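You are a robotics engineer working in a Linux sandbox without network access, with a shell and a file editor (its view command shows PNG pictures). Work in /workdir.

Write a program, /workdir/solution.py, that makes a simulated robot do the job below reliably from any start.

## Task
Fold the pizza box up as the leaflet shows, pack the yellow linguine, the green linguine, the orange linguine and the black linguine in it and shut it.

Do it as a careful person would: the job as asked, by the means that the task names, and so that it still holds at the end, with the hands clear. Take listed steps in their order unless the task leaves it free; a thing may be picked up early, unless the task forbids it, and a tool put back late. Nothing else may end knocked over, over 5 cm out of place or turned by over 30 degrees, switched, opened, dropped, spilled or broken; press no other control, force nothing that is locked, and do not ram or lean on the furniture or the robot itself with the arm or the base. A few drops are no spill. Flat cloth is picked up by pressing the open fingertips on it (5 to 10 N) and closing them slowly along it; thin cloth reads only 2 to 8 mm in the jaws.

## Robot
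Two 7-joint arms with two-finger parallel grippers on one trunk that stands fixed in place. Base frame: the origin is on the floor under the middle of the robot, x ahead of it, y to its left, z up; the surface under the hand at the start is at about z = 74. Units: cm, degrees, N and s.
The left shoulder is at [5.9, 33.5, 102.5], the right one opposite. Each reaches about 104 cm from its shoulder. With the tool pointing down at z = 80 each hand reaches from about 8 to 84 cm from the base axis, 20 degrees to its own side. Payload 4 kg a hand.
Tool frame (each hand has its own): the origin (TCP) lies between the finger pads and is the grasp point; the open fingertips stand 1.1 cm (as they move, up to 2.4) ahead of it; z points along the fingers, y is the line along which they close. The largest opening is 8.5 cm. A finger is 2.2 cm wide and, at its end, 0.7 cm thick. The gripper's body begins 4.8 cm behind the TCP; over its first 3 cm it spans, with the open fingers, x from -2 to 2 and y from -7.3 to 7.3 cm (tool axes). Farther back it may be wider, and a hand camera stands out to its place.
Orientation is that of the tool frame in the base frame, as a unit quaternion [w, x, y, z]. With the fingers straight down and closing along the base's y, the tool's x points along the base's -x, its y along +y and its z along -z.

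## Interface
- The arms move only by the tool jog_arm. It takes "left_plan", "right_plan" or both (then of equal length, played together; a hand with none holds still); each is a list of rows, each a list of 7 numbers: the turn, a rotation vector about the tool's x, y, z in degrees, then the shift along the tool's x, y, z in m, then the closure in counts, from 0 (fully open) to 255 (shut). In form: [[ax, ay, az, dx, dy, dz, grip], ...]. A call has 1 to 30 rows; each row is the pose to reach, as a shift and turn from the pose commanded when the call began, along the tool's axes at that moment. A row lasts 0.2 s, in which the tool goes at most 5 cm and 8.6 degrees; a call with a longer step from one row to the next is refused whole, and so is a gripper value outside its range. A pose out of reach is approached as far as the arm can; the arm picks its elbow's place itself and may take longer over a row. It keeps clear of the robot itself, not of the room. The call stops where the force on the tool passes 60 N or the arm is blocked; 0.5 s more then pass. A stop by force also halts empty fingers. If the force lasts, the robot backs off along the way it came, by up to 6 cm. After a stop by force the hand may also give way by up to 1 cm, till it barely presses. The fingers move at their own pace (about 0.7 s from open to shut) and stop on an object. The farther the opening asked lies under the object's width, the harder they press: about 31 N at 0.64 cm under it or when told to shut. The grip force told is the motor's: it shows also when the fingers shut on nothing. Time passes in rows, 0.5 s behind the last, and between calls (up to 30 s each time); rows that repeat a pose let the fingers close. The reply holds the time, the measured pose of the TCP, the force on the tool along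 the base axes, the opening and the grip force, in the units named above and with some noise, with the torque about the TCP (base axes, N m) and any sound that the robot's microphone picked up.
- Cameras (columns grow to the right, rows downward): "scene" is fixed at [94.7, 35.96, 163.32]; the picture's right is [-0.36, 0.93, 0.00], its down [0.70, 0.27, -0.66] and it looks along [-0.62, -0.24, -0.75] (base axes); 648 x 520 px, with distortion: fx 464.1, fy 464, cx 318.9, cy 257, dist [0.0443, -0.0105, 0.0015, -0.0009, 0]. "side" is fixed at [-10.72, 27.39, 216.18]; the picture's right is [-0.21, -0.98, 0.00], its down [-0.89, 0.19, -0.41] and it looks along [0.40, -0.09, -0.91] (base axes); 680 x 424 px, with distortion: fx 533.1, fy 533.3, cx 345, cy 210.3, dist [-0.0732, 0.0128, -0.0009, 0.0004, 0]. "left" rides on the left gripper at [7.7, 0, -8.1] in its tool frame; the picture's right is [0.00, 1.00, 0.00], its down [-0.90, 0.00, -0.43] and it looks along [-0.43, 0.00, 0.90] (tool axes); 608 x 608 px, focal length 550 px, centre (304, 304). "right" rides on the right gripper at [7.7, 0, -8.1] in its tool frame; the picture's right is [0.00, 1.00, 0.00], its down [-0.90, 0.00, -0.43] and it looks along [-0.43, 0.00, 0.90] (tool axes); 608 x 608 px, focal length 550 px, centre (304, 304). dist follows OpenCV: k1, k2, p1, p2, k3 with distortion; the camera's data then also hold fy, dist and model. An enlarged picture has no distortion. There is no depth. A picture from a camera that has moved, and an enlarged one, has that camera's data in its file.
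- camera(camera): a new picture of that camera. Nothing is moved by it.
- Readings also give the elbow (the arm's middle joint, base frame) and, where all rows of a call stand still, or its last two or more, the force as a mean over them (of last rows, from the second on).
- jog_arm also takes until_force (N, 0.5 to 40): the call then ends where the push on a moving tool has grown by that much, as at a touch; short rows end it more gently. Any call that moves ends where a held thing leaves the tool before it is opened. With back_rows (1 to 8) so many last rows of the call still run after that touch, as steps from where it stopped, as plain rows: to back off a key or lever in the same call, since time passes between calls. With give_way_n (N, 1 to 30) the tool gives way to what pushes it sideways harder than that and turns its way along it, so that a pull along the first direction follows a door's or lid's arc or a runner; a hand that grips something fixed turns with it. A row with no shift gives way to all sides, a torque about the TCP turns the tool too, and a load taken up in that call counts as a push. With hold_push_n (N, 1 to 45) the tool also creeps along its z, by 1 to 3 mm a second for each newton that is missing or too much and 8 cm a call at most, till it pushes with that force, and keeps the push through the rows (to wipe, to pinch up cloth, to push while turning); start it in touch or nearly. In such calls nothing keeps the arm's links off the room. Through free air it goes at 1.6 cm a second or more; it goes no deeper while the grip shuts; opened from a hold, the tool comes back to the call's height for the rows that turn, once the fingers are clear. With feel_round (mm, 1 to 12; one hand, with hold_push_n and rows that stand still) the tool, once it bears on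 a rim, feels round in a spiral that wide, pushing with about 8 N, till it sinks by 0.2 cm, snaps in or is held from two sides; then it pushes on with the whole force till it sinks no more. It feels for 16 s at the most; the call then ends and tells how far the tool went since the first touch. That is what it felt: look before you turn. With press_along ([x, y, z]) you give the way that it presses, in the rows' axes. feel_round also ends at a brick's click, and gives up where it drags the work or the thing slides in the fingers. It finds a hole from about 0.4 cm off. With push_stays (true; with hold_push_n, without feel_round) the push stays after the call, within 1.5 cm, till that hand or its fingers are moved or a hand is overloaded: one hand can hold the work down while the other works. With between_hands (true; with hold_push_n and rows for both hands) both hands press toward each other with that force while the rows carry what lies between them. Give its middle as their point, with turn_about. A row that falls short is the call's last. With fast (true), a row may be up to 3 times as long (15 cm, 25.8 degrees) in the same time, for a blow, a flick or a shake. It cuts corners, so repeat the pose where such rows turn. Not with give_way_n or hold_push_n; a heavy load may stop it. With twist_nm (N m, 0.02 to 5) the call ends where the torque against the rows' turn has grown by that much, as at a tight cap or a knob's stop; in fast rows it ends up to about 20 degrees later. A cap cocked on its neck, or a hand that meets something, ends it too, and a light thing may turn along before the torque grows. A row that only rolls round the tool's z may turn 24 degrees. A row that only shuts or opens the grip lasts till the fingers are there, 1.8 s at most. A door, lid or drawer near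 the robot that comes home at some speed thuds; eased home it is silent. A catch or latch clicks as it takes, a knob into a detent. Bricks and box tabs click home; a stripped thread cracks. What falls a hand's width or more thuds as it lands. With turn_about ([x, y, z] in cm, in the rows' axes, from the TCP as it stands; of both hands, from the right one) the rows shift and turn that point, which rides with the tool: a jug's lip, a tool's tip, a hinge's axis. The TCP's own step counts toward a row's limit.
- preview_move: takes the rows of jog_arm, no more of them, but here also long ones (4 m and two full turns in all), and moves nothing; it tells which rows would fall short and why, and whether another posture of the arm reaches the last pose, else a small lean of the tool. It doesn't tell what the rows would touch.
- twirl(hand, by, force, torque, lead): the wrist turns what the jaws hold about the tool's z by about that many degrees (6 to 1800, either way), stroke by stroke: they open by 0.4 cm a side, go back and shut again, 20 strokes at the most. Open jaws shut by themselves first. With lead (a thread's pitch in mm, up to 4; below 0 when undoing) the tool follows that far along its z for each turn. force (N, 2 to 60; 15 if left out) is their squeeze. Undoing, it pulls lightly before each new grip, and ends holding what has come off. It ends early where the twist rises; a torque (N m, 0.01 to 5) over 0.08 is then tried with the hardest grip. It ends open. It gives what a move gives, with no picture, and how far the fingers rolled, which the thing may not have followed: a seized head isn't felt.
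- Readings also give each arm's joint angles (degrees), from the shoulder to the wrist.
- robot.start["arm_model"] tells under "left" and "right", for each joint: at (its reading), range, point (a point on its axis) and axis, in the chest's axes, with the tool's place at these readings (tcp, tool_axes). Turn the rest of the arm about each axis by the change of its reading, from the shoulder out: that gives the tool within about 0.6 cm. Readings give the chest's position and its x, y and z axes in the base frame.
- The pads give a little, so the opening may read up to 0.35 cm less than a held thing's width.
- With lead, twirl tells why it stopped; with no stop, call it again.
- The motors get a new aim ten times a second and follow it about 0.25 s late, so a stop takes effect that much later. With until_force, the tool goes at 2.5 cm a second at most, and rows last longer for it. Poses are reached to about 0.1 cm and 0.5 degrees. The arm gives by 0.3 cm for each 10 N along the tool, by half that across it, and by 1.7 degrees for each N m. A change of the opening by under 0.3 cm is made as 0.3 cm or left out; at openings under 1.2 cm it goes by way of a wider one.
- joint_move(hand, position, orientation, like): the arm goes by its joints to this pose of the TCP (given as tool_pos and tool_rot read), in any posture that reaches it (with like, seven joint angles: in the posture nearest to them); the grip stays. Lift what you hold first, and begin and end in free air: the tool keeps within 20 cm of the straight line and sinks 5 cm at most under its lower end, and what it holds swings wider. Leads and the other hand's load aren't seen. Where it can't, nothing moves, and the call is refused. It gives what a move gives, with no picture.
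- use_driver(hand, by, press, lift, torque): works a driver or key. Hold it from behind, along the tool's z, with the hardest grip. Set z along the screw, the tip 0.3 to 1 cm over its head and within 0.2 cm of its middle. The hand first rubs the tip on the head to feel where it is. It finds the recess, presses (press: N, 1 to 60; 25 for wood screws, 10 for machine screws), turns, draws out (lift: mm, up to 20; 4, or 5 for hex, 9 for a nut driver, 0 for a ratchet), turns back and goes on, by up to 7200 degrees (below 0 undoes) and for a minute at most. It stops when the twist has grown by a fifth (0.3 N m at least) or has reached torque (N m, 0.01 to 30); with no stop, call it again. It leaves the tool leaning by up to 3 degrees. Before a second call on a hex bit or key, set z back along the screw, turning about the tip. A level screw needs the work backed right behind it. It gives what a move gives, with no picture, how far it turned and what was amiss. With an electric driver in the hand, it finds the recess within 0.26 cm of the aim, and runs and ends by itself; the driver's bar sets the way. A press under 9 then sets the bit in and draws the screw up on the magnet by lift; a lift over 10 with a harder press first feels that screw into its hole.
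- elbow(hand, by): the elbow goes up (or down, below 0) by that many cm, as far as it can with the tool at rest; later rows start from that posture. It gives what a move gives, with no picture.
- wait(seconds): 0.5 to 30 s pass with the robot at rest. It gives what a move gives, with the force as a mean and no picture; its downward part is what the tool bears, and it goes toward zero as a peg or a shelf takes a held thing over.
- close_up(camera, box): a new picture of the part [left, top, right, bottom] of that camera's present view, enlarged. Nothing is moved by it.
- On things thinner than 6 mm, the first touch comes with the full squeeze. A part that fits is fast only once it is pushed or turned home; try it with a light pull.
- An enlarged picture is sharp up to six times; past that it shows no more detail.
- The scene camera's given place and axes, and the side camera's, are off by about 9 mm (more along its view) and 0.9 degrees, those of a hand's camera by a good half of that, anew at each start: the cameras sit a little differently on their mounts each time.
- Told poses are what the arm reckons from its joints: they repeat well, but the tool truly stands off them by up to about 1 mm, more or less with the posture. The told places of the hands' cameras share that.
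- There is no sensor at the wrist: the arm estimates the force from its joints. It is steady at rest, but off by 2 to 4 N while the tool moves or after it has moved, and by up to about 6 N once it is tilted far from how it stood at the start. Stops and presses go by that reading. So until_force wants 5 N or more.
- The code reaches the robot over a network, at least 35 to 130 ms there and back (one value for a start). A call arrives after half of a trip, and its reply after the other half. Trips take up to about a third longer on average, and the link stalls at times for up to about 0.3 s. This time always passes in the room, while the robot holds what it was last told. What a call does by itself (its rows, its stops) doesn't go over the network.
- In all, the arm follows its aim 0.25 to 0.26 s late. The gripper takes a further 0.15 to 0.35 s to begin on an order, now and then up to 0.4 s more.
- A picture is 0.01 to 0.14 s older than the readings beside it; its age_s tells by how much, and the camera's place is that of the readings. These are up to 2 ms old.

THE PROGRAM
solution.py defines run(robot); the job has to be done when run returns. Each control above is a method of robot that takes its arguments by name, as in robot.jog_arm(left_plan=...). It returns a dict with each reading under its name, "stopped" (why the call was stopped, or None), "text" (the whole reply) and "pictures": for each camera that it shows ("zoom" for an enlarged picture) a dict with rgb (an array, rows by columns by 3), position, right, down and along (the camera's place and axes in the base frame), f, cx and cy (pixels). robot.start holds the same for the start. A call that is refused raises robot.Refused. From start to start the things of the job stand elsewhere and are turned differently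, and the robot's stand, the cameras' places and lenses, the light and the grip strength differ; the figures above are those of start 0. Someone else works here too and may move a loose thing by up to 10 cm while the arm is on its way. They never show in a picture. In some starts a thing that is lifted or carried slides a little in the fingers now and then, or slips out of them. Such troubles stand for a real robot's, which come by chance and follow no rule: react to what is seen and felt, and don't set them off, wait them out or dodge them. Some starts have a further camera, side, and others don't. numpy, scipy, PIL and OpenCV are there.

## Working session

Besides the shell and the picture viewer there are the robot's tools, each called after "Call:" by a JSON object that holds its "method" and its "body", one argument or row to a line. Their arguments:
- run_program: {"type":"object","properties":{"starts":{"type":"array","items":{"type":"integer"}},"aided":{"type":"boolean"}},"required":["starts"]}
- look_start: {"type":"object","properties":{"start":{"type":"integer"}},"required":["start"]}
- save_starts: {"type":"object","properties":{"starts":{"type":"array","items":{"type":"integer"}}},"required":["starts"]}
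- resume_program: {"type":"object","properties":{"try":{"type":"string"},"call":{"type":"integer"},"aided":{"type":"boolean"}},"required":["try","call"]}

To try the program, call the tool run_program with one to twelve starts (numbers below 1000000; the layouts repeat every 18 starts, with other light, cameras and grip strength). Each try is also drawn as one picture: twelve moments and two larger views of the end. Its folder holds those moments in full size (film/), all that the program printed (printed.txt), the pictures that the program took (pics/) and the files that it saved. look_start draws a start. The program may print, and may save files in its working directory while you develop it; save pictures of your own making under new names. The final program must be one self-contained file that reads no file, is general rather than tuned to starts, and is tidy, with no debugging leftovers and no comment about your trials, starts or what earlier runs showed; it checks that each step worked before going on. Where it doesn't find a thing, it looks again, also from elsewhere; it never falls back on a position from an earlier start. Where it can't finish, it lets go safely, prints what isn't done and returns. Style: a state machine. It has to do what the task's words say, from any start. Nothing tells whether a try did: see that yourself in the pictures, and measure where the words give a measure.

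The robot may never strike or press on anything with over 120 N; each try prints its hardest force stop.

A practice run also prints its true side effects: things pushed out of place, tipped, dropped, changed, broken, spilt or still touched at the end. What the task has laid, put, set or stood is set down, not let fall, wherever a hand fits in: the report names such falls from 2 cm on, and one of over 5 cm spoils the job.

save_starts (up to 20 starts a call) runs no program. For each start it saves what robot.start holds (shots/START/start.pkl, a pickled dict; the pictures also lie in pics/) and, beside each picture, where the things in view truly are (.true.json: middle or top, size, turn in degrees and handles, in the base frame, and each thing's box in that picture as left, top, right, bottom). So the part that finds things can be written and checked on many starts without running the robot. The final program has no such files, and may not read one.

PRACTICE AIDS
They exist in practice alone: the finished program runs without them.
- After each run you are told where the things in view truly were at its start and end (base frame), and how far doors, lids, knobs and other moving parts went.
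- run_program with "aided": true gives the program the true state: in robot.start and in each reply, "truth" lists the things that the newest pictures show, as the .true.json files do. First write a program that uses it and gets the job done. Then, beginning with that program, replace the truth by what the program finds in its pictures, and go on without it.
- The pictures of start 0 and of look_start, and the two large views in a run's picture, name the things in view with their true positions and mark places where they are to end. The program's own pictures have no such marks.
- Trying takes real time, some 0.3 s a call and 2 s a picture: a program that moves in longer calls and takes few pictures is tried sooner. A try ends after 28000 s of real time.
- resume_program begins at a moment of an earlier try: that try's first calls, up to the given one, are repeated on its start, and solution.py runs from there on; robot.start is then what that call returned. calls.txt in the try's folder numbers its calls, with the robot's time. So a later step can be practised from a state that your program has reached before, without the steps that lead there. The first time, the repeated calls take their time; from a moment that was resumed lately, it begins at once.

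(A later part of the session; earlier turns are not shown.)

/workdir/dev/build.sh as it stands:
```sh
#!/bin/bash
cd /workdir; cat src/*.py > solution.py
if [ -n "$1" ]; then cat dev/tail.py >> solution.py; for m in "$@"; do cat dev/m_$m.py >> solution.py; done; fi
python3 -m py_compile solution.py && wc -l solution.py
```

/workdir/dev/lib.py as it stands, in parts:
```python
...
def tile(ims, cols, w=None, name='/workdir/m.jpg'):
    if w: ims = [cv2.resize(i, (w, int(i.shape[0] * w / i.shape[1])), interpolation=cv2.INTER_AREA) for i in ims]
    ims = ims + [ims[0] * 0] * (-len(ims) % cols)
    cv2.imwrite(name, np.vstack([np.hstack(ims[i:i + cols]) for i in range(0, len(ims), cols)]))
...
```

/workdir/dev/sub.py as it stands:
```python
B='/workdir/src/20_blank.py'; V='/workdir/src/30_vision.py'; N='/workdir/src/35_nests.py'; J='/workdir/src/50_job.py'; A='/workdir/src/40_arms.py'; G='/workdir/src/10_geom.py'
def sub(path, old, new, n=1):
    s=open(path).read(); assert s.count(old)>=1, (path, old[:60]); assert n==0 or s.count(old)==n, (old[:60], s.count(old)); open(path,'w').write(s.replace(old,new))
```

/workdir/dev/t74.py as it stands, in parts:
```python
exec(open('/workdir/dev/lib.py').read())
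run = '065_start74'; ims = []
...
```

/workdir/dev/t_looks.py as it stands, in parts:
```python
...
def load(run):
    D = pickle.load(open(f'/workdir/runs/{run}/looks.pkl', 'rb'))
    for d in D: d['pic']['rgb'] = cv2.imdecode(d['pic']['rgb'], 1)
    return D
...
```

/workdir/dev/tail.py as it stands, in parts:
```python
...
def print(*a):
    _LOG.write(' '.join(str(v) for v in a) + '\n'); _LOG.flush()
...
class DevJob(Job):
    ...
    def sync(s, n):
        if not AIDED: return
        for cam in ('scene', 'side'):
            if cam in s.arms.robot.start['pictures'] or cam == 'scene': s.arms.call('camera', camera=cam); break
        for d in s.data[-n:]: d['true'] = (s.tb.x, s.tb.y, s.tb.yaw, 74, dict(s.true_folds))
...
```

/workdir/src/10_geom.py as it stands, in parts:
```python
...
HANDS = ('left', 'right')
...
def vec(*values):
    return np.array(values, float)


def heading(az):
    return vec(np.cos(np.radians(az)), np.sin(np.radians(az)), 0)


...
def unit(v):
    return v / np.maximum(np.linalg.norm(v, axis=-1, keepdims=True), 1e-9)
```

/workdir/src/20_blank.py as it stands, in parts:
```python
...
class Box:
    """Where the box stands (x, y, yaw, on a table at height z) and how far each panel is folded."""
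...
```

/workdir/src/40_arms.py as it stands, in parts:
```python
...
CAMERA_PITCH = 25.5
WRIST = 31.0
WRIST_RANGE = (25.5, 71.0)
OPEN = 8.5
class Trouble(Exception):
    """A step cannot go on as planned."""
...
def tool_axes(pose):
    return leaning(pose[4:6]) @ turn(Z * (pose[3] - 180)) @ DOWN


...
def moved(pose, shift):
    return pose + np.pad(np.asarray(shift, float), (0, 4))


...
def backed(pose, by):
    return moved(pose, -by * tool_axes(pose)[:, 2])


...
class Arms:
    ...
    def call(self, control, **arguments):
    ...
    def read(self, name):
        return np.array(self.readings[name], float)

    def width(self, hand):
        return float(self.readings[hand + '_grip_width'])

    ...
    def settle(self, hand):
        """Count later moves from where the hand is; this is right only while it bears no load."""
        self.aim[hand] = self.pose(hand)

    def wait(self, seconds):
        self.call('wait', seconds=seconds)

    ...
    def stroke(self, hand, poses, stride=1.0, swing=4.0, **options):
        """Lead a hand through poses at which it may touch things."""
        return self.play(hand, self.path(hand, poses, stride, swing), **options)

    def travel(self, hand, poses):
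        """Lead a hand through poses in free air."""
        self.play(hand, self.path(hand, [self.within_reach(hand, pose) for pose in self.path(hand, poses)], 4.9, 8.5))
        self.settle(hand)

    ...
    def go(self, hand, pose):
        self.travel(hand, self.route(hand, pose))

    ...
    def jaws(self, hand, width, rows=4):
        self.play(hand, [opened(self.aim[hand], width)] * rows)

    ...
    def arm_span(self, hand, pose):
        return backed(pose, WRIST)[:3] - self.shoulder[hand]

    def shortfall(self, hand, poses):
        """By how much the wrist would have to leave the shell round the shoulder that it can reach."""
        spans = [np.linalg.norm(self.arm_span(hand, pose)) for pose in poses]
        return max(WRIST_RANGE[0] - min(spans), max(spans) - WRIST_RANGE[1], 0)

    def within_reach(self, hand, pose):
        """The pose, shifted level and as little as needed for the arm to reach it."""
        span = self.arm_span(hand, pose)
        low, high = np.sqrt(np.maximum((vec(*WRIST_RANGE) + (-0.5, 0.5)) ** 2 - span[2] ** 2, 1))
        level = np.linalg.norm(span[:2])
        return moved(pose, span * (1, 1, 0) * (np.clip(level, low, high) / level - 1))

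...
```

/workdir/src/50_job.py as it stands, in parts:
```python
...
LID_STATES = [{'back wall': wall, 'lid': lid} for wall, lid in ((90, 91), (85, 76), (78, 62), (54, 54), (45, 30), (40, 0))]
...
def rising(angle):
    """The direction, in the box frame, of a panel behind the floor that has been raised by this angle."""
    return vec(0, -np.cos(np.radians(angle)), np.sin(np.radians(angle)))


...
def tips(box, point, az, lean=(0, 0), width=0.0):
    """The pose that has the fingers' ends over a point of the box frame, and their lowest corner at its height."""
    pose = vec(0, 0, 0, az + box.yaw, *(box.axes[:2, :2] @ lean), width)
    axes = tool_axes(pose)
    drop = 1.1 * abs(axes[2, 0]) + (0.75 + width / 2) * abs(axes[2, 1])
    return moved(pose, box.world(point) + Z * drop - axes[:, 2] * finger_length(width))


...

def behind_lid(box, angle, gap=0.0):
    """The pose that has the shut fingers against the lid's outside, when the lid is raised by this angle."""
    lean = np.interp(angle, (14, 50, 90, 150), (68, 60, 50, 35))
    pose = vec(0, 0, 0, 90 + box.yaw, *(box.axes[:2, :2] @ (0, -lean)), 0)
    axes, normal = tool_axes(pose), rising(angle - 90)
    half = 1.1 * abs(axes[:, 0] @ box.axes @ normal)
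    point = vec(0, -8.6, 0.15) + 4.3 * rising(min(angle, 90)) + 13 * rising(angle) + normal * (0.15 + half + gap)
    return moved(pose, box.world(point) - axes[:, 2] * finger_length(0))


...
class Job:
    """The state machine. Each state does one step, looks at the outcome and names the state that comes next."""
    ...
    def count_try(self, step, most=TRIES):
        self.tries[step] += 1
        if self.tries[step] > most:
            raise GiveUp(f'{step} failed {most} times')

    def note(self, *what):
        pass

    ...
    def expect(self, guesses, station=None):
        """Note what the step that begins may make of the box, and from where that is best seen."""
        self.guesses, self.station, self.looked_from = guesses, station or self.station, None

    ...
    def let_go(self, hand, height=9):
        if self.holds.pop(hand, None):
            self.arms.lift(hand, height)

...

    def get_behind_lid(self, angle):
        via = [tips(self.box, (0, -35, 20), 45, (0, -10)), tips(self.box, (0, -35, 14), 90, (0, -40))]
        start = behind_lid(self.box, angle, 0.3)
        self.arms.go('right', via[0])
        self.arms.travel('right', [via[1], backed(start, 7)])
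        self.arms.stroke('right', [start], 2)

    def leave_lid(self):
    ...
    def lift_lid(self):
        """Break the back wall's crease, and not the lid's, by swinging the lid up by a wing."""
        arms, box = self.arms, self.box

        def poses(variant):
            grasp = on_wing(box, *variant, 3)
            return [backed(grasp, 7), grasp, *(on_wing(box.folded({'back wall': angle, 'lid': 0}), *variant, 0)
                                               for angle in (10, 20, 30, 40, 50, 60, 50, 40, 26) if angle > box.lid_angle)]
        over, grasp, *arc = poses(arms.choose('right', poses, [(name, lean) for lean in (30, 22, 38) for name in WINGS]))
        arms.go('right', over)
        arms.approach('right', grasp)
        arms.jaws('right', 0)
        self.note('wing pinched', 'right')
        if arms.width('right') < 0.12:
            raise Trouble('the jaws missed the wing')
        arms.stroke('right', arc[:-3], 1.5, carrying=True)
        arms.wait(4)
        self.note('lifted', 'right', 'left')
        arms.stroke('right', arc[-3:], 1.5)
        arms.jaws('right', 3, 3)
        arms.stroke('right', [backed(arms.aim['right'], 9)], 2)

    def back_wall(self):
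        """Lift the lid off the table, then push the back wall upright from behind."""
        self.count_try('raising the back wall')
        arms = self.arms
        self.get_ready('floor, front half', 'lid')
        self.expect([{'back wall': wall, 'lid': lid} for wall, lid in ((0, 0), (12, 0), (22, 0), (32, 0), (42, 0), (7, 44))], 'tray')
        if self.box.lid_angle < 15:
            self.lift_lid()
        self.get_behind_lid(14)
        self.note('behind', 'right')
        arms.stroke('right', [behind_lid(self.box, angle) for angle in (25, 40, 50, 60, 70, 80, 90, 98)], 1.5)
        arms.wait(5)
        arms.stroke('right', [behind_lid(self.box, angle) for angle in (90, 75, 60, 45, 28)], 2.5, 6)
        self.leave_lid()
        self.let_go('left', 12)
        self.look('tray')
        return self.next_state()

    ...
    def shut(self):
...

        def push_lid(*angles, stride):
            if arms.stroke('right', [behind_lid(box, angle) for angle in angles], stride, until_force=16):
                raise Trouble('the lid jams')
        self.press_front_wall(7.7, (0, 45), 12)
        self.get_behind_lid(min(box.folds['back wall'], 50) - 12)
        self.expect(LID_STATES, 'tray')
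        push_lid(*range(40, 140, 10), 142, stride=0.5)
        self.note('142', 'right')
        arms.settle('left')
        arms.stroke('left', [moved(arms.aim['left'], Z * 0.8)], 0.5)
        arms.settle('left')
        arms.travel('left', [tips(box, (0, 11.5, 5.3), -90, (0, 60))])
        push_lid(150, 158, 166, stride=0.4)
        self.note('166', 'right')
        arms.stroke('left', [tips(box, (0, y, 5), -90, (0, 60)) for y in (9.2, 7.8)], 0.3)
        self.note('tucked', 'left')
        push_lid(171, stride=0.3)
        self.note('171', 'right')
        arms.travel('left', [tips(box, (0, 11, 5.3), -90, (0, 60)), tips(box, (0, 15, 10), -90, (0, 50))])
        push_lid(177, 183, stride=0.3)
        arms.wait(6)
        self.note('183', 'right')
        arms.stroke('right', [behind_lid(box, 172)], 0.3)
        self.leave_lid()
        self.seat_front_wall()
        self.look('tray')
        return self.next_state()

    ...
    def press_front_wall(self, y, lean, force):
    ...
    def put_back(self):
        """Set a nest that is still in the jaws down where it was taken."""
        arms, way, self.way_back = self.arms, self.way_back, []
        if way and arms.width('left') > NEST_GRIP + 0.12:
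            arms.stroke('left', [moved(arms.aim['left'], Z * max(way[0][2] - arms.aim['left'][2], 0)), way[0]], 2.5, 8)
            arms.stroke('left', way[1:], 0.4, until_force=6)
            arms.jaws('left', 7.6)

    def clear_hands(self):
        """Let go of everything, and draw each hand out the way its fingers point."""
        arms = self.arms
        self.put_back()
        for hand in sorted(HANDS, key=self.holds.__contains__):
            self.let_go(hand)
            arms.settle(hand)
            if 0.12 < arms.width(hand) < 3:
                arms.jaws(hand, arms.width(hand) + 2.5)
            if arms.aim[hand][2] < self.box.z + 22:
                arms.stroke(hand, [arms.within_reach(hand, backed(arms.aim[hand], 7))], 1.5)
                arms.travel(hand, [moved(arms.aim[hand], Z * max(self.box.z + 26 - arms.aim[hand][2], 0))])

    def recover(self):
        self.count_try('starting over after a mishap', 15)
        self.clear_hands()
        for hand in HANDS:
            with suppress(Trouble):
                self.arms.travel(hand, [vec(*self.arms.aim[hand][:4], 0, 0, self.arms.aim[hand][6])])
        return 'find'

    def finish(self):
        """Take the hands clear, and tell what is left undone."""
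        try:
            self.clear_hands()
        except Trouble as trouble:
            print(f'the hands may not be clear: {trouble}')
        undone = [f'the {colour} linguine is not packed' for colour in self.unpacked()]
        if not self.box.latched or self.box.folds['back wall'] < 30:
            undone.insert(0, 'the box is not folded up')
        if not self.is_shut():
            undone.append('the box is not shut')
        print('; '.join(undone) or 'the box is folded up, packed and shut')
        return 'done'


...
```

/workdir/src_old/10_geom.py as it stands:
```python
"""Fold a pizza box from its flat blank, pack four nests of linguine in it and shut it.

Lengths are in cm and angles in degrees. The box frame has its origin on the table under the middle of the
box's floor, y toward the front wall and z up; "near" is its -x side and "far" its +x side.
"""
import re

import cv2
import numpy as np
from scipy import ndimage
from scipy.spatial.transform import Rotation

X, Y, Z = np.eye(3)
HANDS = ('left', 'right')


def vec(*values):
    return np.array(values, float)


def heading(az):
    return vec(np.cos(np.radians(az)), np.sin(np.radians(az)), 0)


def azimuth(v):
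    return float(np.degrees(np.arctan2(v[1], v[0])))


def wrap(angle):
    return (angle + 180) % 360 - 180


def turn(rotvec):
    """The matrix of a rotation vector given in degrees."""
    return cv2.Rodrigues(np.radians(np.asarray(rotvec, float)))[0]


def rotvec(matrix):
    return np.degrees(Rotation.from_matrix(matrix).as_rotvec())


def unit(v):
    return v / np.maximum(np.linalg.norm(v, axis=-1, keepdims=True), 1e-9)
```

```bash
cd /workdir; cat dev/sum.sh; echo ---; cat dev/fsum.sh; echo ---; cat dev/final.py; python3 - <<'E'
import pickle
s=pickle.load(open('shots/100/start.pkl','rb'))
for h in ('left','right'):
    m=s['arm_model'][h]
    for k,v in m.items(): print(h,k,v)
E
```

```text
#!/bin/bash
# short digest of the last (or given) run: states and anomalies
cd /workdir; N=${1:-$(ls runs | tail -1 | cut -d_ -f1)}
for R in runs/${N}_*; do echo "#### $R $(grep '^==' $R/log.txt | awk '{print substr($2,1,2) ($2=="find"?"!":"")}' | uniq -c | awk '{printf "%s%s ", $2, $1}')"
grep -E 'TROUBLE|GIVEUP|UNSOUND|ERR|STOP|Error|File|^the |^end' $R/log.txt | cut -c1-${2:-170} | head -${3:-14}; done
---
#!/bin/bash
# digest of plain runs: what the program printed
cd /workdir; N=${1:-$(ls runs | tail -1 | cut -d_ -f1)}
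for R in runs/${N}_*; do echo "${R##*/}: $(cut -c1-${2:-110} $R/printed.txt | tr '\n' '|' | cut -c1-${3:-600})"; done
---
# builds the plain solution.py: src/*.py without the note() hooks
import glob, re
s = ''.join(open(f).read() for f in sorted(glob.glob('/workdir/src/*.py')))
s = s.replace("    def note(self, *what):\n        pass\n\n", '')
s = re.sub(r'^ *self\.note\(.*\)\n', '', s, flags=re.M)
assert 'note(' not in s
open('/workdir/solution.py', 'w').write(s)
left at [-45.64, 28.78, -75.81, 91.64, 28.18, 81.74, 147.3]
left range [[-175.0, 175.0], [-126.0, 126.0], [-175.0, 175.0], [2.0, 145.0], [-175.0, 175.0], [-117.0, 117.0], [-175.0, 175.0]]
left point [[6.0, 33.0, -12.84], [5.62, 33.38, 0.0], [12.24, 41.06, 18.44], [19.06, 47.81, 37.18], [36.16, 36.19, 34.49], [44.98, 30.52, 32.98], [44.98, 30.51, 16.23]]
left axis [[0.0, 0.0, -1.0], [-0.715, 0.6991, 0.0], [0.3366, 0.3443, 0.8765], [0.4188, 0.7789, -0.4668], [0.8334, -0.5338, -0.143], [0.5394, 0.842, 0.0006], [0.0009, 0.0002, -1.0]]
left slides [False, False, False, False, False, False, False]
left tcp [45.0, 30.51, 2.03]
left tool_axes [[-1.0, -0.001, -0.0009], [-0.001, 1.0, 0.0002], [0.0009, 0.0002, -1.0]]
right at [-17.83, 32.59, -56.03, 83.55, 27.09, 78.23, 140.57]
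right range [[-175.0, 175.0], [-126.0, 126.0], [-175.0, 175.0], [2.0, 145.0], [-175.0, 175.0], [-117.0, 117.0], [-175.0, 175.0]]
right point [[6.0, -33.0, -12.84], [5.84, -33.51, 0.0], [16.43, -37.59, 17.72], [26.9, -40.58, 35.73], [42.33, -27.13, 31.76], [50.32, -20.52, 29.59], [50.29, -20.5, 12.85]]
right axis [[0.0, 0.0, 1.0], [0.3063, 0.9519, 0.0], [-0.5128, 0.165, -0.8425], [-0.4941, 0.7459, 0.4467], [-0.7553, -0.6227, 0.2044], [-0.636, 0.7717, 0.0011], [0.0011, -0.0005, 1.0]]
right slides [False, False, False, False, False, False, False]
right tcp [50.27, -20.49, -1.36]
right tool_axes [[-1.0, -0.001, 0.0011], [-0.001, 1.0, 0.0005], [-0.0011, 0.0005, -1.0]]
```

```bash
cd /workdir; cat runs/070_start69/log.txt | cut -c1-220; cat dev/tail.py; cat dev/m_res.py; cat dev/m_drop.py
```

```text
resume [ 46.  -22.1  76.5 -85.5  -3.6  45.    4.4] [ 39.2 -44.3  91.4 -83.4  -2.9  -4.1   3. ]
== probe #4 [ 46.  -25.7   4.9]
J [-16.  15.   9. 117. -10.  48. -52.] elbow [ 16.5  -36.59 143.12] sh [  5.85    -33.49    102.46906] box 46.03593389151654 -25.719547150440732 4.898376931548606
   jog_arm [-45.  38. -15.  70.   1.  79.  83.] [ 49. -61.  96.  50.   1. -10.   3.]
  TXT right hand out of reach, approached as far as the arm can: row 11 (row 11: joint 6 at its end (1 is at the shoulder); short by 1.0 cm and 3.0 degrees)
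   jog_arm [-58.  89. -41.  27.  -4. 118. 130.] [ 49. -60.  81.  95.   5. -65.   0.]
T a pose was out of reach
end #6 t=762 FS=89 NS=89 FFE=90 NFE=90 FBE=81 NBE=82 FW=89 WT=90 IW=89 BW=25 FWg=83 NWg=83 F=79


# ======================================================================== dev only
import pickle, traceback, builtins
_LOG = open('log.txt', 'w')
def print(*a):
    _LOG.write(' '.join(str(v) for v in a) + '\n'); _LOG.flush()
TRUTH_NAME = {n: n.replace('far', 'left').replace('near', 'right').replace('wing', 'lid wing').replace('flap', 'lid flap') for n in NAMES}
short = lambda n: ''.join(w[0] for w in n.split()).upper() + 'g' * ('wing' in n)
class DevJob(Job):
    def __init__(s, robot):
        s.true_folds = dict.fromkeys(NAMES, 0.0); s.things = {}; s.seen = {}; s.data = []; s.count = 0; s.true_nests = []; s.tb = None
        if 'arm_model' not in robot.start or FIRST != 'find':
            robot.start['arm_model'] = {h: dict(point=[None, [5.9, 33.5 * g, 0]], axis=[[0, 0, -g]] * 7, at=robot.start[h + '_joint angles']) for h, g in (('left', 1), ('right', -1))}
        super().__init__(robot)
        call = s.arms.call
        def wrapped(control, **a):
            r = call(control, **a); s.count += 1
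            if r.get('stopped') and 'changed by as much' not in r['stopped'] and ('held thing' not in r['stopped'] or s.state == 'pack'): print('  STOP', r['stopped'][:230])
            for ln in r['text'].split('\n'):
                if control == 'preview_move':
                    if 'every row' not in ln: print('  PREV', re.sub(r'row [\d, ]+\(', '(', ln)[:150])
                elif ('reach' in ln and control != 'elbow') or ln.startswith('heard'): print('  TXT', ln[:230])
            if 'truth' in r: s.take(r['truth'])
            return r
        s.arms.call = wrapped
        if 'truth' in robot.start: s.take(robot.start['truth'])
    def take(s, truth):
        s.seen = {t['name'][10:] or 'floor': t for t in truth if t['name'].startswith('pizza box')}
        for n in NAMES[1:]:
            if TRUTH_NAME[n] in s.seen: s.true_folds[n] = s.seen[TRUTH_NAME[n]]['now']
        s.true_nests = [t['centre'] for t in truth if t['name'] == 'linguine'] or s.true_nests
        A, B = [], []
        flat = Box(0, 0, 0, 0, s.true_folds); R, t = flat.frames()
        if 'floor' in s.seen: A.append((0, 0)); B.append(s.seen['floor']['centre'][:2])
        for n, p in (('front wall', (0, 8.65)), ('back wall', (0, -8.62)), ('far side', (8.15, 0.03)), ('near side', (-8.15, 0.03)), ('lid', (0, -12.93)), ('flap', (0, -29.17))):
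            if TRUTH_NAME[n] in s.seen and (n not in ('lid', 'flap') or abs(s.true_folds['back wall']) + abs(s.true_folds['lid']) < 1): A.append(p); B.append(s.seen[TRUTH_NAME[n]]['pivot'][:2])
        if len(A) >= 2 and np.ptp(np.array(A), axis=0).max() > 8:
            A, B = np.array(A, float), np.array(B, float); a, b = A - A.mean(0), B - B.mean(0)
            yaw = np.degrees(np.arctan2((a[:, 0] * b[:, 1] - a[:, 1] * b[:, 0]).sum(), (a * b).sum()))
            s.tb = Box(*(B.mean(0) - turn(Z * yaw)[:2, :2] @ A.mean(0)), yaw, 74, s.true_folds)
    def folds_text(s, folds):
        return ' '.join(f"{short(n)}={v:.0f}" for n, v in folds.items() if abs(v) > 1.5 and abs(v - s.shown.get(n, 0)) > 1.5)
    shown = {}
    def note(s, tag, *hands):
        o = f"{tag} #{s.count} t={s.arms.readings['time']:.0f} " + s.folds_text(s.true_folds); s.shown = dict(s.true_folds)
        for h in hands:
            p = s.arms.pose(h); tip = s.box.local(p[:3] + tool_axes(p)[:, 2] * finger_length(s.arms.width(h)))
            o += f" |{h[0]} {np.round(tip, 1).tolist()} F{np.round(s.arms.read(h + '_contact_force') @ s.box.axes).astype(int).tolist()} w{s.arms.width(h)} f{s.arms.readings[h + '_finger_force']:.0f}".replace(', ', ',')
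        print(o)
    def sync(s, n):
        if not AIDED: return
        for cam in ('scene', 'side'):
            if cam in s.arms.robot.start['pictures'] or cam == 'scene': s.arms.call('camera', camera=cam); break
        for d in s.data[-n:]: d['true'] = (s.tb.x, s.tb.y, s.tb.yaw, 74, dict(s.true_folds))
    def view(s, hand):
        v = super().view(hand); pic = s.arms.readings['pictures'][hand]
        s.data.append(dict(pic=dict(pic, rgb=cv2.imencode('.png', pic['rgb'])[1]), hand=hand, w=s.arms.width(hand), tag=s.state, mount=s.mounts[hand].copy(),
                           prior=(s.box.x, s.box.y, s.box.yaw, s.box.z, dict(s.box.folds)), true=s.tb and (s.tb.x, s.tb.y, s.tb.yaw, 74, dict(s.true_folds)), nests=list(s.true_nests)))
        return v
    def resume(s):
        for cam in ('scene', 'left', 'right', 'scene'): s.arms.call('camera', camera=cam)
        s.true_folds.update(RESUME.get('folds', {}))
        s.box = Box(s.tb.x, s.tb.y, s.tb.yaw, 74, s.true_folds); s.holds.update(RESUME.get('holds', {}))
        for h, w in RESUME.get('widths', {}).items(): s.arms.aim[h][6] = w
        print('resume', np.round(s.arms.aim['left'], 1), np.round(s.arms.aim['right'], 1))
    def run(s):
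        try:
            s.state = FIRST
            if FIRST != 'find': s.resume()
            while s.state != 'done' and s.state != LAST:
                print('==', s.state, f'#{s.count}', np.round([s.box.x, s.box.y, s.box.yaw], 1), )
                try: s.state = getattr(s, s.state)()
                except Trouble as e:
                    print('TROUBLE', str(e)[:200], [f.name for f in traceback.extract_tb(e.__traceback__)][1:]); s.note('at', 'left', 'right')
                    print('   J', np.round(s.arms.read('left_joint angles')), np.round(s.arms.read('right_joint angles')))
                    s.state = 'recover'
                except GiveUp as e:
                    print('GIVEUP', e); s.state = 'finish'
        except Exception:
            print(''.join(l for l in traceback.format_exc().splitlines(True) if '^^' not in l)[-420:])
        finally:
            s.shown = {}; s.note('end')
            pickle.dump(s.data, open('looks.pkl', 'wb'))
def run(robot):
    global AIDED
    AIDED = 'truth' in robot.start
    np.set_printoptions(suppress=True, linewidth=200)
    TheJob(robot).run()
FIRST, LAST = 'back_wall', 'shut'
RESUME = dict(folds={**LATCHED, 'near back ear': 84, 'far back ear': 83, 'near wing': 83, 'far wing': 83, 'flap': 77}, holds={'left': 'lid, narrow'}, widths={'left': 4.35, 'right': 8.5})
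MOUNTS = {}
FIRST, LAST = 'pack', 'done'
RESUME = dict(folds={**LATCHED, 'near back ear': 84, 'far back ear': 83, 'near wing': 83, 'far wing': 83, 'flap': 77, 'back wall': 39}, widths={'left': 8.5, 'right': 0})
MOUNTS = {'left': vec(-0.07, -0.42, 0.52, -0.47, 0.35, -0.07), 'right': vec(-0.47, -0.22, 0.1, 0.23, -0.21, 0.51)}
DROPS = {'yellow': [(2, 8.3)], 'green': [(-3, 9.3)], 'orange': [(1, 0)], 'black': [(0, 6.5)]}
RealJob = TheJob
class TheJob(RealJob):
    def resume(s):
        super().resume(); s.calibrated = True; s.work_place = s.box; s.mounts = MOUNTS; s.station = 'tray'
        s.arms.aim['right'][3] = 90 + wrap(s.arms.aim['right'][3] - 90)
        stroke = s.arms.stroke
        def faulty(hand, poses, *a, **k):
            if s.state == 'pack' and k.get('carrying') and len(poses) > 2 and DROPS.get(s.unpacked()[0]):
                at = DROPS[s.unpacked()[0]].pop(0)
                nest_at = poses[-1][:3] + tool_axes(poses[-1])[:, 2] * 1.2
                stroke(hand, [poses[0], moved(poses[-1], (s.box.world((*at, 0)) - nest_at) * (1, 1, 0) + Z * 0.7)], *a, **k)
                s.arms.jaws('left', 7, 2); s.arms.jaws('left', NEST_GRIP, 3); s.arms.wait(1)
                s.sync(1); s.arms.call('camera', camera='left'); print('DROPPED', at, [np.round(s.tb.local(c), 1).tolist() for c in s.true_nests])
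                raise Trouble('injected drop')
            return stroke(hand, poses, *a, **k)
        s.arms.stroke = faulty
```

```bash
cd /workdir; cp -r src src_v1; PYTHONPATH=dev python3 - <<'E'
from sub import *
sub(A, "WRIST = 31.0\n", "UPPER_ARM, FOREARM, WRIST = 42.1, 31.4, 31.0\n")
sub(A, '''    def shortfall(self, hand, poses):
        """By how much the wrist would have to leave the shell round the shoulder that it can reach."""
        spans = [np.linalg.norm(self.arm_span(hand, pose)) for pose in poses]
        return max(WRIST_RANGE[0] - min(spans), max(spans) - WRIST_RANGE[1], 0)
''', '''    def wrist_bend(self, hand, pose):
        """The angle between the forearm and the fingers, with the elbow up."""
        span = self.arm_span(hand, pose)
        ahead, length = unit(span), np.linalg.norm(span)
        cos = np.clip((FOREARM ** 2 + length ** 2 - UPPER_ARM ** 2) / (2 * FOREARM * length), -1, 1)
        forearm = cos * ahead - np.sqrt(1 - cos ** 2) * unit(Z - ahead[2] * ahead)
        return np.degrees(np.arccos(np.clip(forearm @ tool_axes(pose)[:, 2], -1, 1)))

    def shortfall(self, hand, poses):
        """By how much the wrist would have to leave the shell that it can reach, and a little more if it bends near its stop."""
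        spans = [np.linalg.norm(self.arm_span(hand, pose)) for pose in poses]
        bend = max(self.wrist_bend(hand, pose) for pose in poses)
        return max(WRIST_RANGE[0] - min(spans), max(spans) - WRIST_RANGE[1], 0) + np.interp(bend, (110, 120), (0, 0.4))
''')
sub(J, '''def behind_lid(box, angle, gap=0.0):
    """The pose that has the shut fingers against the lid's outside, when the lid is raised by this angle."""
    lean = np.interp(angle, (14, 50, 90, 150), (68, 60, 50, 35))
    pose = vec(0, 0, 0, 90 + box.yaw, *(box.axes[:2, :2] @ (0, -lean)), 0)
    axes, normal = tool_axes(pose), rising(angle - 90)
    half = 1.1 * abs(axes[:, 0] @ box.axes @ normal)
''', '''def behind_lid(box, angle, az, gap=0.0):
    """The pose that has the shut fingers, which point toward az, against the outside of the lid raised by this angle."""
    lean = np.interp(angle, (14, 50, 90, 150), (68, 60, 50, 35))
    pose = vec(0, 0, 0, az + box.yaw, *(-lean * heading(az + box.yaw)[:2]), 0)
    axes, normal = tool_axes(pose), rising(angle - 90)
    half = np.abs(box.axes @ normal @ axes[:, :2]) @ (1.1, 0.7)
''')
sub(J, '''    def get_behind_lid(self, angle):
        via = [tips(self.box, (0, -35, 20), 45, (0, -10)), tips(self.box, (0, -35, 14), 90, (0, -40))]
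        start = behind_lid(self.box, angle, 0.3)
        self.arms.go('right', via[0])
        self.arms.travel('right', [via[1], backed(start, 7)])
        self.arms.stroke('right', [start], 2)
''', '''    def get_behind_lid(self, angle, last):
        """Bring the right hand's fingers behind the lid. Returns the heading along which they can push it on to `last`."""
        def poses(az):
            start = behind_lid(self.box, angle, az, 0.3)
            return [tips(self.box, (0, -35, 20), 45, (0, -10)), tips(self.box, (0, -35, 14), az, -40 * heading(az)[:2]), backed(start, 7), start,
                    *(behind_lid(self.box, on, az) for on in np.linspace(angle, last, 8))]
        az = self.arms.choose('right', poses, (90, 80, 70, 60, 100, 110))
        over, *via, start = poses(az)[:4]
        self.arms.go('right', over)
        self.arms.travel('right', via)
        self.arms.stroke('right', [start], 2)
        return az
''')
sub(J, '''        self.get_behind_lid(14)
        self.note('behind', 'right')
        arms.stroke('right', [behind_lid(self.box, angle) for angle in (25, 40, 50, 60, 70, 80, 90, 98)], 1.5)
        arms.wait(5)
        arms.stroke('right', [behind_lid(self.box, angle) for angle in (90, 75, 60, 45, 28)], 2.5, 6)
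''', '''        az = self.get_behind_lid(14, 98)
        self.note(f'behind {az}', 'right')
        arms.stroke('right', [behind_lid(self.box, angle, az) for angle in (25, 40, 50, 60, 70, 80, 90, 98)], 1.5)
        arms.wait(5)
        arms.stroke('right', [behind_lid(self.box, angle, az) for angle in (90, 75, 60, 45, 28)], 2.5, 6)
''')
sub(J, '''        arms, box = self.arms, self.box

        def push_lid(*angles, stride):
            if arms.stroke('right', [behind_lid(box, angle) for angle in angles], stride, until_force=16):
                raise Trouble('the lid jams')
        self.press_front_wall(7.7, (0, 45), 12)
        self.get_behind_lid(min(box.folds['back wall'], 50) - 12)
        self.expect(LID_STATES, 'tray')
''', '''        arms, box = self.arms, self.box
        self.press_front_wall(7.7, (0, 45), 12)
        az = self.get_behind_lid(min(box.folds['back wall'], 50) - 12, 183)

        def push_lid(*angles, stride):
            if arms.stroke('right', [behind_lid(box, angle, az) for angle in angles], stride, until_force=16):
                raise Trouble('the lid jams')
        self.expect(LID_STATES, 'tray')
''')
sub(J, "[behind_lid(box, 172)], 0.3)", "[behind_lid(box, 172, az)], 0.3)")
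sub(J, "self.note('142', 'right')", "self.note(f'142 {az}', 'right')")
E
cat > dev/t_lid.py <<'E'
import glob
for f in sorted(glob.glob('/workdir/src/*.py')): exec(open(f).read())
class FA(Arms):
    def __init__(s): s.shoulder = {'left': vec(5.9, 33.5, 102.5), 'right': vec(5.9, -33.5, 102.5)}; s.aim = {'left': None, 'right': None}
    def choose(s, hand, make, variants):
        short = [s.shortfall(hand, make(v)) for v in variants]
        print('  ', [(v, round(float(sh), 1), round(max(s.wrist_bend(hand, p) for p in make(v)))) for v, sh in zip(variants, short)]); raise Trouble()
J = Job.__new__(Job); J.arms = FA(); J.tries = Counter(); J.get_ready = lambda *a: None
for x, y, yaw in ((46, -25.7, 5), (46, -25.7, 0), (46, -20, 0), (43, -20, 0), (43, -14, 0), (46, -20, 8), (46, -20, -8), (38, -23.2, 0), (38, -30, 0), (50, -18, 0), (50, -18, 8), (38, -8, 0)):
    J.box = Box(x, y, yaw, 74); print(x, y, yaw, end='')
    try: J.get_behind_lid(14, 98)
    except Trouble: pass
E
python3 dev/t_lid.py
```

```text
46 -25.7 5   [(90, 1.8, 126), (80, 0.1, 112), (70, 0.0, 102), (60, 0.0, 92), (100, 5.2, 139), (110, 8.0, 143)]
46 -25.7 0   [(90, 0.3, 116), (80, 0.0, 106), (70, 0.0, 96), (60, 0.0, 88), (100, 2.2, 130), (110, 5.2, 141)]
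46 -20 0   [(90, 0.0, 106), (80, 0.0, 97), (70, 0.0, 89), (60, 0.0, 81), (100, 0.2, 116), (110, 1.3, 128)]
43 -20 0   [(90, 0.0, 104), (80, 0.0, 96), (70, 0.0, 88), (60, 0.0, 81), (100, 0.1, 113), (110, 0.4, 122)]
43 -14 0   [(90, 0.0, 96), (80, 0.0, 88), (70, 0.0, 81), (60, 0.0, 74), (100, 0.0, 104), (110, 0.1, 112)]
46 -20 8   [(90, 0.3, 118), (80, 0.0, 107), (70, 0.0, 97), (60, 0.0, 88), (100, 3.1, 137), (110, 6.2, 141)]
46 -20 -8   [(90, 0.0, 97), (80, 0.0, 89), (70, 0.0, 82), (60, 0.0, 75), (100, 0.0, 105), (110, 0.1, 113)]
38 -23.2 0   [(90, 0.0, 106), (80, 0.0, 99), (70, 0.0, 91), (60, 0.0, 84), (100, 0.1, 113), (110, 0.4, 121)]
38 -30 0   [(90, 0.3, 118), (80, 0.0, 110), (70, 0.0, 101), (60, 0.0, 93), (100, 0.8, 129), (110, 3.1, 145)]
50 -18 0   [(90, 0.0, 106), (80, 0.0, 97), (70, 0.0, 88), (60, 0.0, 80), (100, 0.3, 117), (110, 3.0, 137)]
50 -18 8   [(90, 1.0, 120), (80, 0.0, 107), (70, 0.0, 96), (60, 0.0, 87), (100, 4.9, 135), (110, 8.3, 139)]
38 -8 0   [(90, 0.0, 85), (80, 0.0, 79), (70, 0.0, 73), (60, 2.6, 67), (100, 0.0, 92), (110, 0.0, 98)]
```

```bash
cd /workdir; PYTHONPATH=dev python3 - <<'E'
from sub import *
s = open(J).read()
a = s.index("    def clear_hands(self):"); b = s.index("        undone = [f'the {colour} linguine is not packed'")
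s = s[:a] + '''    def clear_hands(self):
        """Let go of everything, draw each hand out the way its fingers point, raise it and set it upright.

        A move that the arm cannot make is left out.
        """
        arms, height = self.arms, self.box.z + 26
        with suppress(Trouble):
            self.put_back()
        for hand in sorted(HANDS, key=self.holds.__contains__):
            with suppress(Trouble):
                self.let_go(hand)
            arms.settle(hand)
            with suppress(Trouble):
                if 0.12 < arms.width(hand) < 3:
                    arms.jaws(hand, arms.width(hand) + 2.5)
                if arms.aim[hand][2] < height - 4:
                    arms.stroke(hand, [arms.within_reach(hand, backed(arms.aim[hand], 7))], 1.5)
            for lean in (1, 0):
                with suppress(Trouble):
                    raised = moved(arms.aim[hand], Z * max(height - arms.aim[hand][2], 0))
                    arms.travel(hand, [raised * (1, 1, 1, 1, lean, lean, 1)])

    def recover(self):
        self.count_try('starting over after a mishap', 15)
        self.clear_hands()
        return 'find'

    def finish(self):
        """Take the hands clear, and tell what is left undone."""
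        self.clear_hands()
''' + s[b:]
open(J, 'w').write(s)
sub(J, '''            undone.append('the box is not shut')
''', '''            undone.append('the box is not shut')
        undone += [f'the {hand} hand is not clear' for hand in HANDS if self.arms.pose(hand)[2] < self.box.z + 12]
''')
E
sed -n 150,200p runs/065_start71/calls.txt | cut -c1-160
```

```text
150 199.0 s camera
151 199.2 s preview_move
152 201.2 s jog_arm
153 204.6 s jog_arm
154 209.6 s jog_arm
155 215.2 s wait
156 218.7 s jog_arm
157 218.8 s preview_move
158 221.2 s jog_arm
159 222.0 s elbow
160 222.1 s camera
161 222.3 s preview_move
162 223.2 s jog_arm
163 224.1 s elbow
164 224.2 s camera
165 226.5 s jog_arm
166 227.3 s jog_arm
167 228.1 s jog_arm
168 228.2 s preview_move
169 229.1 s jog_arm
170 232.1 s jog_arm
171 234.3 s jog_arm
172 236.5 s jog_arm
173 236.6 s preview_move
174 237.3 s jog_arm
175 238.2 s elbow
176 238.3 s camera
177 238.4 s preview_move
178 239.6 s jog_arm
179 240.5 s elbow
180 240.6 s camera
181 240.8 s preview_move
182 243.3 s jog_arm
183 246.7 s jog_arm
184 251.3 s jog_arm
185 256.9 s wait
186 259.9 s jog_arm
187 260.0 s preview_move
188 262.7 s jog_arm
189 263.6 s elbow
190 263.7 s camera
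191 263.8 s preview_move
192 264.8 s jog_arm
193 266.1 s elbow
194 266.3 s camera
195 271.4 s jog_arm
196 272.2 s jog_arm
197 273.9 s jog_arm
198 276.3 s jog_arm
199 277.2 s elbow
200 277.3 s preview_move
```

```bash
cd /workdir; cat > dev/m_pear.py <<'E'
FIRST, LAST = 'ear', 'done'
RESUME = dict(folds={'near side': 80, 'far side': 80}, widths={'left': 4.35, 'right': 8.5}, holds={'left': 'floor, near half'})
RealJob = TheJob
class TheJob(RealJob):
    def resume(s):
        super().resume(); s.calibrated = True; s.work_place = s.box; s.station = 'sides'
        stroke, choose = s.arms.stroke, s.arms.choose
        def chosen(hand, make, variants):
            v = choose(hand, make, variants)
            if len(variants) > 8: print('chose', np.round(np.hstack(v)))
            return v
        def slow(hand, poses, *a, **k):
            if len(poses) != 20: return stroke(hand, poses, *a, **k)
            for i in range(0, 20, 2):
                stroke(hand, poses[i:i + 2], *a, **k); s.arms.call('camera', camera='scene')
                s.note(f'row {i + 1} box {np.round([s.tb.x, s.tb.y, s.tb.yaw], 1)}', hand)
        s.arms.stroke, s.arms.choose = slow, chosen
    def read_box(s, views):
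        s.sync(1); s.box = s.tb; return True
    def ear(s):
        super().ear(); return 'done'
E
dev/build.sh real pear
```

```text
1829 solution.py
```

Call:
{"method": "resume_program", "body": {
  "try": "065_start71",
  "call": 164,
  "aided": true
}}

```text
start 71: the program ran to its end; ended at 278 s after 55 calls; force stops 0; side effects: pizza box is still touched; picture: runs/071_start71/film.png
truly, at the start (base frame, cm): pizza box middle [39.8, -17.9, 74.1], turned 170.0 degrees; linguine middle [28.1, 17.8, 76.5], turned -114.0 degrees; pizza box inside top [39.8, -18.1, 74.3], turned 170.0 degrees; linguine middle [24.6, 9.9, 76.5], turned -44.0 degrees; linguine middle [36.5, 14.0, 76.5], turned 26.0 degrees; linguine middle [33.0, 6.2, 76.5], turned 96.0 degrees; pizza box leaflet middle [65.7, -29.6, 87.3], turned -98.0 degrees; pizza box left side middle [50.0, -19.7, 74.1], turned to 0.0 degrees (shut 90.0, open 0.0); pizza box left back ear middle [48.1, -30.3, 74.1], turned to 0.0 degrees (shut 90.0, open 0.0); thumb nut middle [58.5, 25.0, 77.3], turned 90.0 degrees; thumb nut middle [58.5, 31.0, 77.3], turned 90.0 degrees; pizza box back wall middle [37.9, -28.6, 74.1], turned to -0.0 degrees (shut 90.0, open 0.0); press spindle middle [65.5, 28.0, 78.2], turned 90.0 degrees; press piston middle [50.5, 32.5, 75.4], turned 90.0 degrees; pizza box left front ear middle [51.8, -8.8, 74.1], turned to -0.0 degrees (shut 90.0, open 0.0); pizza box left lid wing middle [45.3, -40.6, 74.1], turned to 0.0 degrees (shut 90.0, open 0.0)
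truly, at the end (base frame, cm): pizza box middle [38.3, -22.4, 74.1], turned 178.0 degrees; linguine middle [28.1, 17.8, 76.5], turned -114.0 degrees; pizza box inside top [38.3, -22.5, 74.3], turned 178.0 degrees; linguine middle [24.6, 9.9, 76.5], turned -44.0 degrees; linguine middle [36.5, 14.0, 76.5], turned 26.0 degrees; linguine middle [33.0, 6.2, 76.5], turned 96.0 degrees; pizza box front wall middle [38.7, -11.6, 74.2], turned to 0.1 degrees (shut 90.0, open 0.0); pizza box left side middle [46.8, -22.7, 76.3], turned to 78.4 degrees (shut 90.0, open 0.0); pizza box wall top middle [38.8, -9.1, 74.2], turned to -0.0 degrees (shut 90.0, open 0.0); pizza box right side middle [29.5, -22.0, 76.2], turned to 74.2 degrees (shut 90.0, open 0.0); pizza box left front ear middle [47.3, -11.7, 76.2], turned to -1.1 degrees (shut 90.0, open 0.0); pizza box right front ear middle [29.9, -11.0, 76.2], turned to -1.2 degrees (shut 90.0, open 0.0); pizza box inner wall middle [38.9, -6.6, 74.2], turned to -0.0 degrees (shut 90.0, open 0.0); pizza box right back ear middle [31.5, -30.9, 76.9], turned to 78.9 degrees (shut 90.0, open 0.0); pizza box back wall middle [37.8, -33.2, 74.1], turned to 0.1 degrees (shut 90.0, open 0.0); pizza box left back ear middle [46.5, -33.5, 76.2], turned to -1.2 degrees (shut 90.0, open 0.0)
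truly, parts that move: pizza box left side turns from 90 (shut) to 0 (open) degrees: 0 at the start, 0 to 135.3 on the way, 78.4 at the end; pizza box left back ear turns from 90 (shut) to 0 (open) degrees: 0 at the start, -2 to 0.1 on the way, -1.2 at the end; pizza box back wall turns from 90 (shut) to 0 (open) degrees: -0 at the start, -0 to 0.1 on the way, 0.1 at the end; pizza box left front ear turns from 90 (shut) to 0 (open) degrees: -0 at the start, -2 to -0 on the way, -1.1 at the end; pizza box left lid wing turns from 90 (shut) to 0 (open) degrees: 0 at the start, 0 to 0 on the way, 0 at the end; pizza box lid turns from 90 (shut) to 0 (open) degrees: 0 at the start, -0.1 to 0 on the way, -0.1 at the end; pizza box lid flap turns from 90 (shut) to 0 (open) degrees: 0 at the start, 0 to 0 on the way, 0 at the end; pizza box inner wall turns from 90 (shut) to 0 (open) degrees: 0 at the start, 0 to 0 on the way, -0 at the end
```

```bash
cd /workdir; cat runs/071_start71/log.txt | cut -c1-200
```

```text
resume [ 40.2 -19.6  76.5 -93.    2.5  46.3   4.4] [ 41.5 -32.8  96.9 -92.6   0.3   7.5   8.5]
== ear #4 [ 38.2 -22.3  -2.2]
hold floor, front half #12 t=238 FS=78 NS=79 |l [0.1,2.5,1.0] F[-3,7,25] w4.53 f4
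chose [  0. -38.]
row 1 box [ 38.2 -22.3  -2. ] #26 t=250 NBE=4 |r [-9.9,-11.5,1.8] F[-3,-3,0] w0.0 f21
row 3 box [ 38.2 -22.3  -2.2] #28 t=251 NS=80 NBE=17 |r [-8.9,-11.7,1.8] F[-4,-3,1] w0.0 f22
row 5 box [ 38.2 -22.3  -2.2] #30 t=253 NS=83 NBE=29 |r [-8.0,-11.5,1.8] F[-3,-3,1] w0.0 f22
row 7 box [ 38.2 -22.3  -2.3] #32 t=254 NBE=42 |r [-7.1,-11.2,2.0] F[-3,-4,2] w0.0 f21
row 9 box [ 38.2 -22.3  -2.3] #34 t=256 NBE=54 |r [-6.5,-10.8,2.2] F[-4,-3,1] w0.0 f22
row 11 box [ 38.2 -22.3  -2.3] #36 t=257 NBE=66 |r [-5.9,-10.4,2.5] F[-4,-5,1] w0.0 f22
row 13 box [ 38.2 -22.3  -2.2] #38 t=258 NS=80 NBE=84 |r [-5.5,-9.6,2.8] F[-4,-4,2] w0.0 f22
row 15 box [ 38.2 -22.3  -2.2] #40 t=259 NBE=103 |r [-5.3,-8.6,2.9] F[-2,-5,2] w0.0 f21
row 17 box [ 38.2 -22.3  -2.2] #42 t=260 NS=78 NBE=120 |r [-5.4,-7.7,2.8] F[-2,-4,2] w0.0 f21
row 19 box [ 38.2 -22.3  -2.2] #44 t=261 NS=76 NBE=135 |r [-5.8,-6.9,2.8] F[-1,-5,3] w0.0 f22
ear #45 t=267  |r [-5.8,-6.9,2.8] F[-1,-5,3] w0.0 f22
end #55 t=278 FS=78 NS=74 NBE=79
```

```bash
cd /workdir; ls runs/065_start71/ runs/065_start71/pics | tr '\n' ' '; sed -n 200,345p runs/065_start71/calls.txt | awk '{printf "%s:%s ", $1, substr($4,1,3)}'
```

```text
runs/065_start71/: calls.txt film film.png pics printed.txt solution.py  runs/065_start71/pics: 000_left.json 000_left.png 000_right.json 000_right.png 000_scene.json 000_scene.png 000_side.json 000_side.png 005_right.json 005_right.png 009_left.json 009_left.png 013_right.json 013_right.png 017_left.json 017_left.png 025_left.json 025_left.png 028_left.json 028_left.png 033_left.json 033_left.png 036_left.json 036_left.png 043_right.json 043_right.png 046_right.json 046_right.png 050_right.json 050_right.png 053_right.json 053_right.png 063_right.json 063_right.png 067_right.json 067_right.png 079_right.json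 079_right.png 082_right.json 082_right.png 094_right.json 094_right.png 097_right.json 097_right.png 109_right.json 109_right.png 112_right.json 112_right.png 129_right.json 129_right.png 132_right.json 132_right.png 142_right.json 142_right.png 145_right.json 145_right.png 157_right.json 157_right.png 161_right.json 161_right.png 173_right.json 173_right.png 177_right.json 177_right.png 189_right.json 189_right.png 193_right.json 193_right.png 206_right.json 206_right.png 210_right.json 210_right.png 222_right.json 222_right.png 226_right.json 226_right.png 244_right.json 244_right.png 248_right.json 248_right.png 258_right.json 258_right.png 262_right.json 262_right.png 273_right.json 273_right.png 277_right.json 277_right.png 294_right.json 294_right.png 299_right.json 299_right.png 308_right.json 308_right.png 312_right.json 312_right.png 323_right.json 323_right.png 328_right.json 328_right.png 345_right.json 345_right.png 349_right.json 349_right.png 358_right.json 358_right.png 363_right.json 363_right.png 373_right.json 373_right.png 378_right.json 378_right.png 389_right.json 389_right.png 393_right.json 393_right.png 407_left.json 407_left.png 411_left.json 411_left.png 422_left.json 422_left.png 425_left.json 425_left.png 435_left.json 435_left.png 438_left.json 438_left.png 448_left.json 448_left.png 451_left.json 451_left.png 460_left.json 460_left.png 463_left.json 463_left.png 498_left.json 498_left.png 501_left.json 501_left.png 510_right.json 510_right.png 514_right.json 514_right.png 524_right.json 524_right.png 527_right.json 527_right.png 538_right.json 538_right.png 541_right.json 541_right.png 551_right.json 551_right.png 554_right.json 554_right.png 566_right.json 566_right.png 569_right.json 569_right.png 572_right.json 572_right.png 575_right.json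 575_right.png 585_right.json 585_right.png 588_right.json 588_right.png 599_right.json 599_right.png 602_right.json 602_right.png 612_right.json 612_right.png 615_right.json 615_right.png 624_right.json 624_right.png 627_right.json 627_right.png 637_right.json 637_right.png 640_right.json 640_right.png 651_right.json 651_right.png 654_right.json 654_right.png 677_left.json 677_left.png 680_left.json 680_left.png 683_left.json 683_left.png 686_left.json 686_left.png 689_left.json 689_left.png 693_left.json 693_left.png 705_left.json 705_left.png 708_left.json 708_left.png 711_left.json 711_left.png 714_left.json 714_left.png 717_left.json 717_left.png 729_left.json 729_left.png 732_left.json 732_left.png 735_left.json 735_left.png 738_left.json 738_left.png 741_left.json 741_left.png 753_left.json 753_left.png 756_left.json 756_left.png 759_left.json 759_left.png 762_left.json 762_left.png 765_left.json 765_left.png 777_left.json 777_left.png 780_left.json 780_left.png 811_left.json 811_left.png 814_left.json 814_left.png 200:pre 201:jog 202:jog 203:jog 204:jog 205:jog 206:jog 207:pre 208:jog 209:elb 210:cam 211:pre 212:jog 213:elb 214:cam 215:pre 216:jog 217:jog 218:jog 219:jog 220:pre 221:jog 222:elb 223:cam 224:pre 225:jog 226:elb 227:cam 228:pre 229:jog 230:jog 231:jog 232:wai 233:jog 234:pre 235:jog 236:elb 237:cam 238:pre 239:jog 240:elb 241:cam 242:jog 243:jog 244:jog 245:jog 246:elb 247:pre 248:jog 249:jog 250:jog 251:jog 252:jog 253:jog 254:pre 255:jog 256:elb 257:cam 258:pre 259:jog 260:elb 261:cam 262:pre 263:jog 264:jog 265:jog 266:jog 267:pre 268:jog 269:elb 270:cam 271:pre 272:jog 273:elb 274:cam 275:pre 276:jog 277:jog 278:jog 279:wai 280:jog 281:pre 282:jog 283:elb 284:cam 285:pre 286:jog 287:elb 288:cam 289:jog 290:jog 291:jog 292:jog 293:elb 294:pre 295:jog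 296:jog 297:jog 298:jog 299:jog 300:jog 301:pre 302:jog 303:elb 304:cam 305:pre 306:jog 307:elb 308:cam 309:pre 310:jog 311:jog 312:jog 313:jog 314:pre 315:jog 316:elb 317:cam 318:pre 319:jog 320:elb 321:cam 322:pre 323:jog 324:jog 325:jog 326:wai 327:jog 328:pre 329:jog 330:elb 331:cam 332:pre 333:jog 334:elb 335:cam 336:pre 337:jog 338:jog 339:jog 340:wai 341:jog 342:pre 343:jog 344:elb 345:cam 
```

```bash
cd /workdir; python3 - <<'E'
exec(open('dev/lib.py').read())
ims=[]
for n in ('177','193','226','248','277','299','328','349'):
    im=cv2.imread(f'runs/065_start71/pics/{n}_right.png'); cv2.putText(im,n,(10,40),0,1.2,(0,0,255),2); ims.append(im)
tile(ims,4,400)
E
```

```text
(no output)
```

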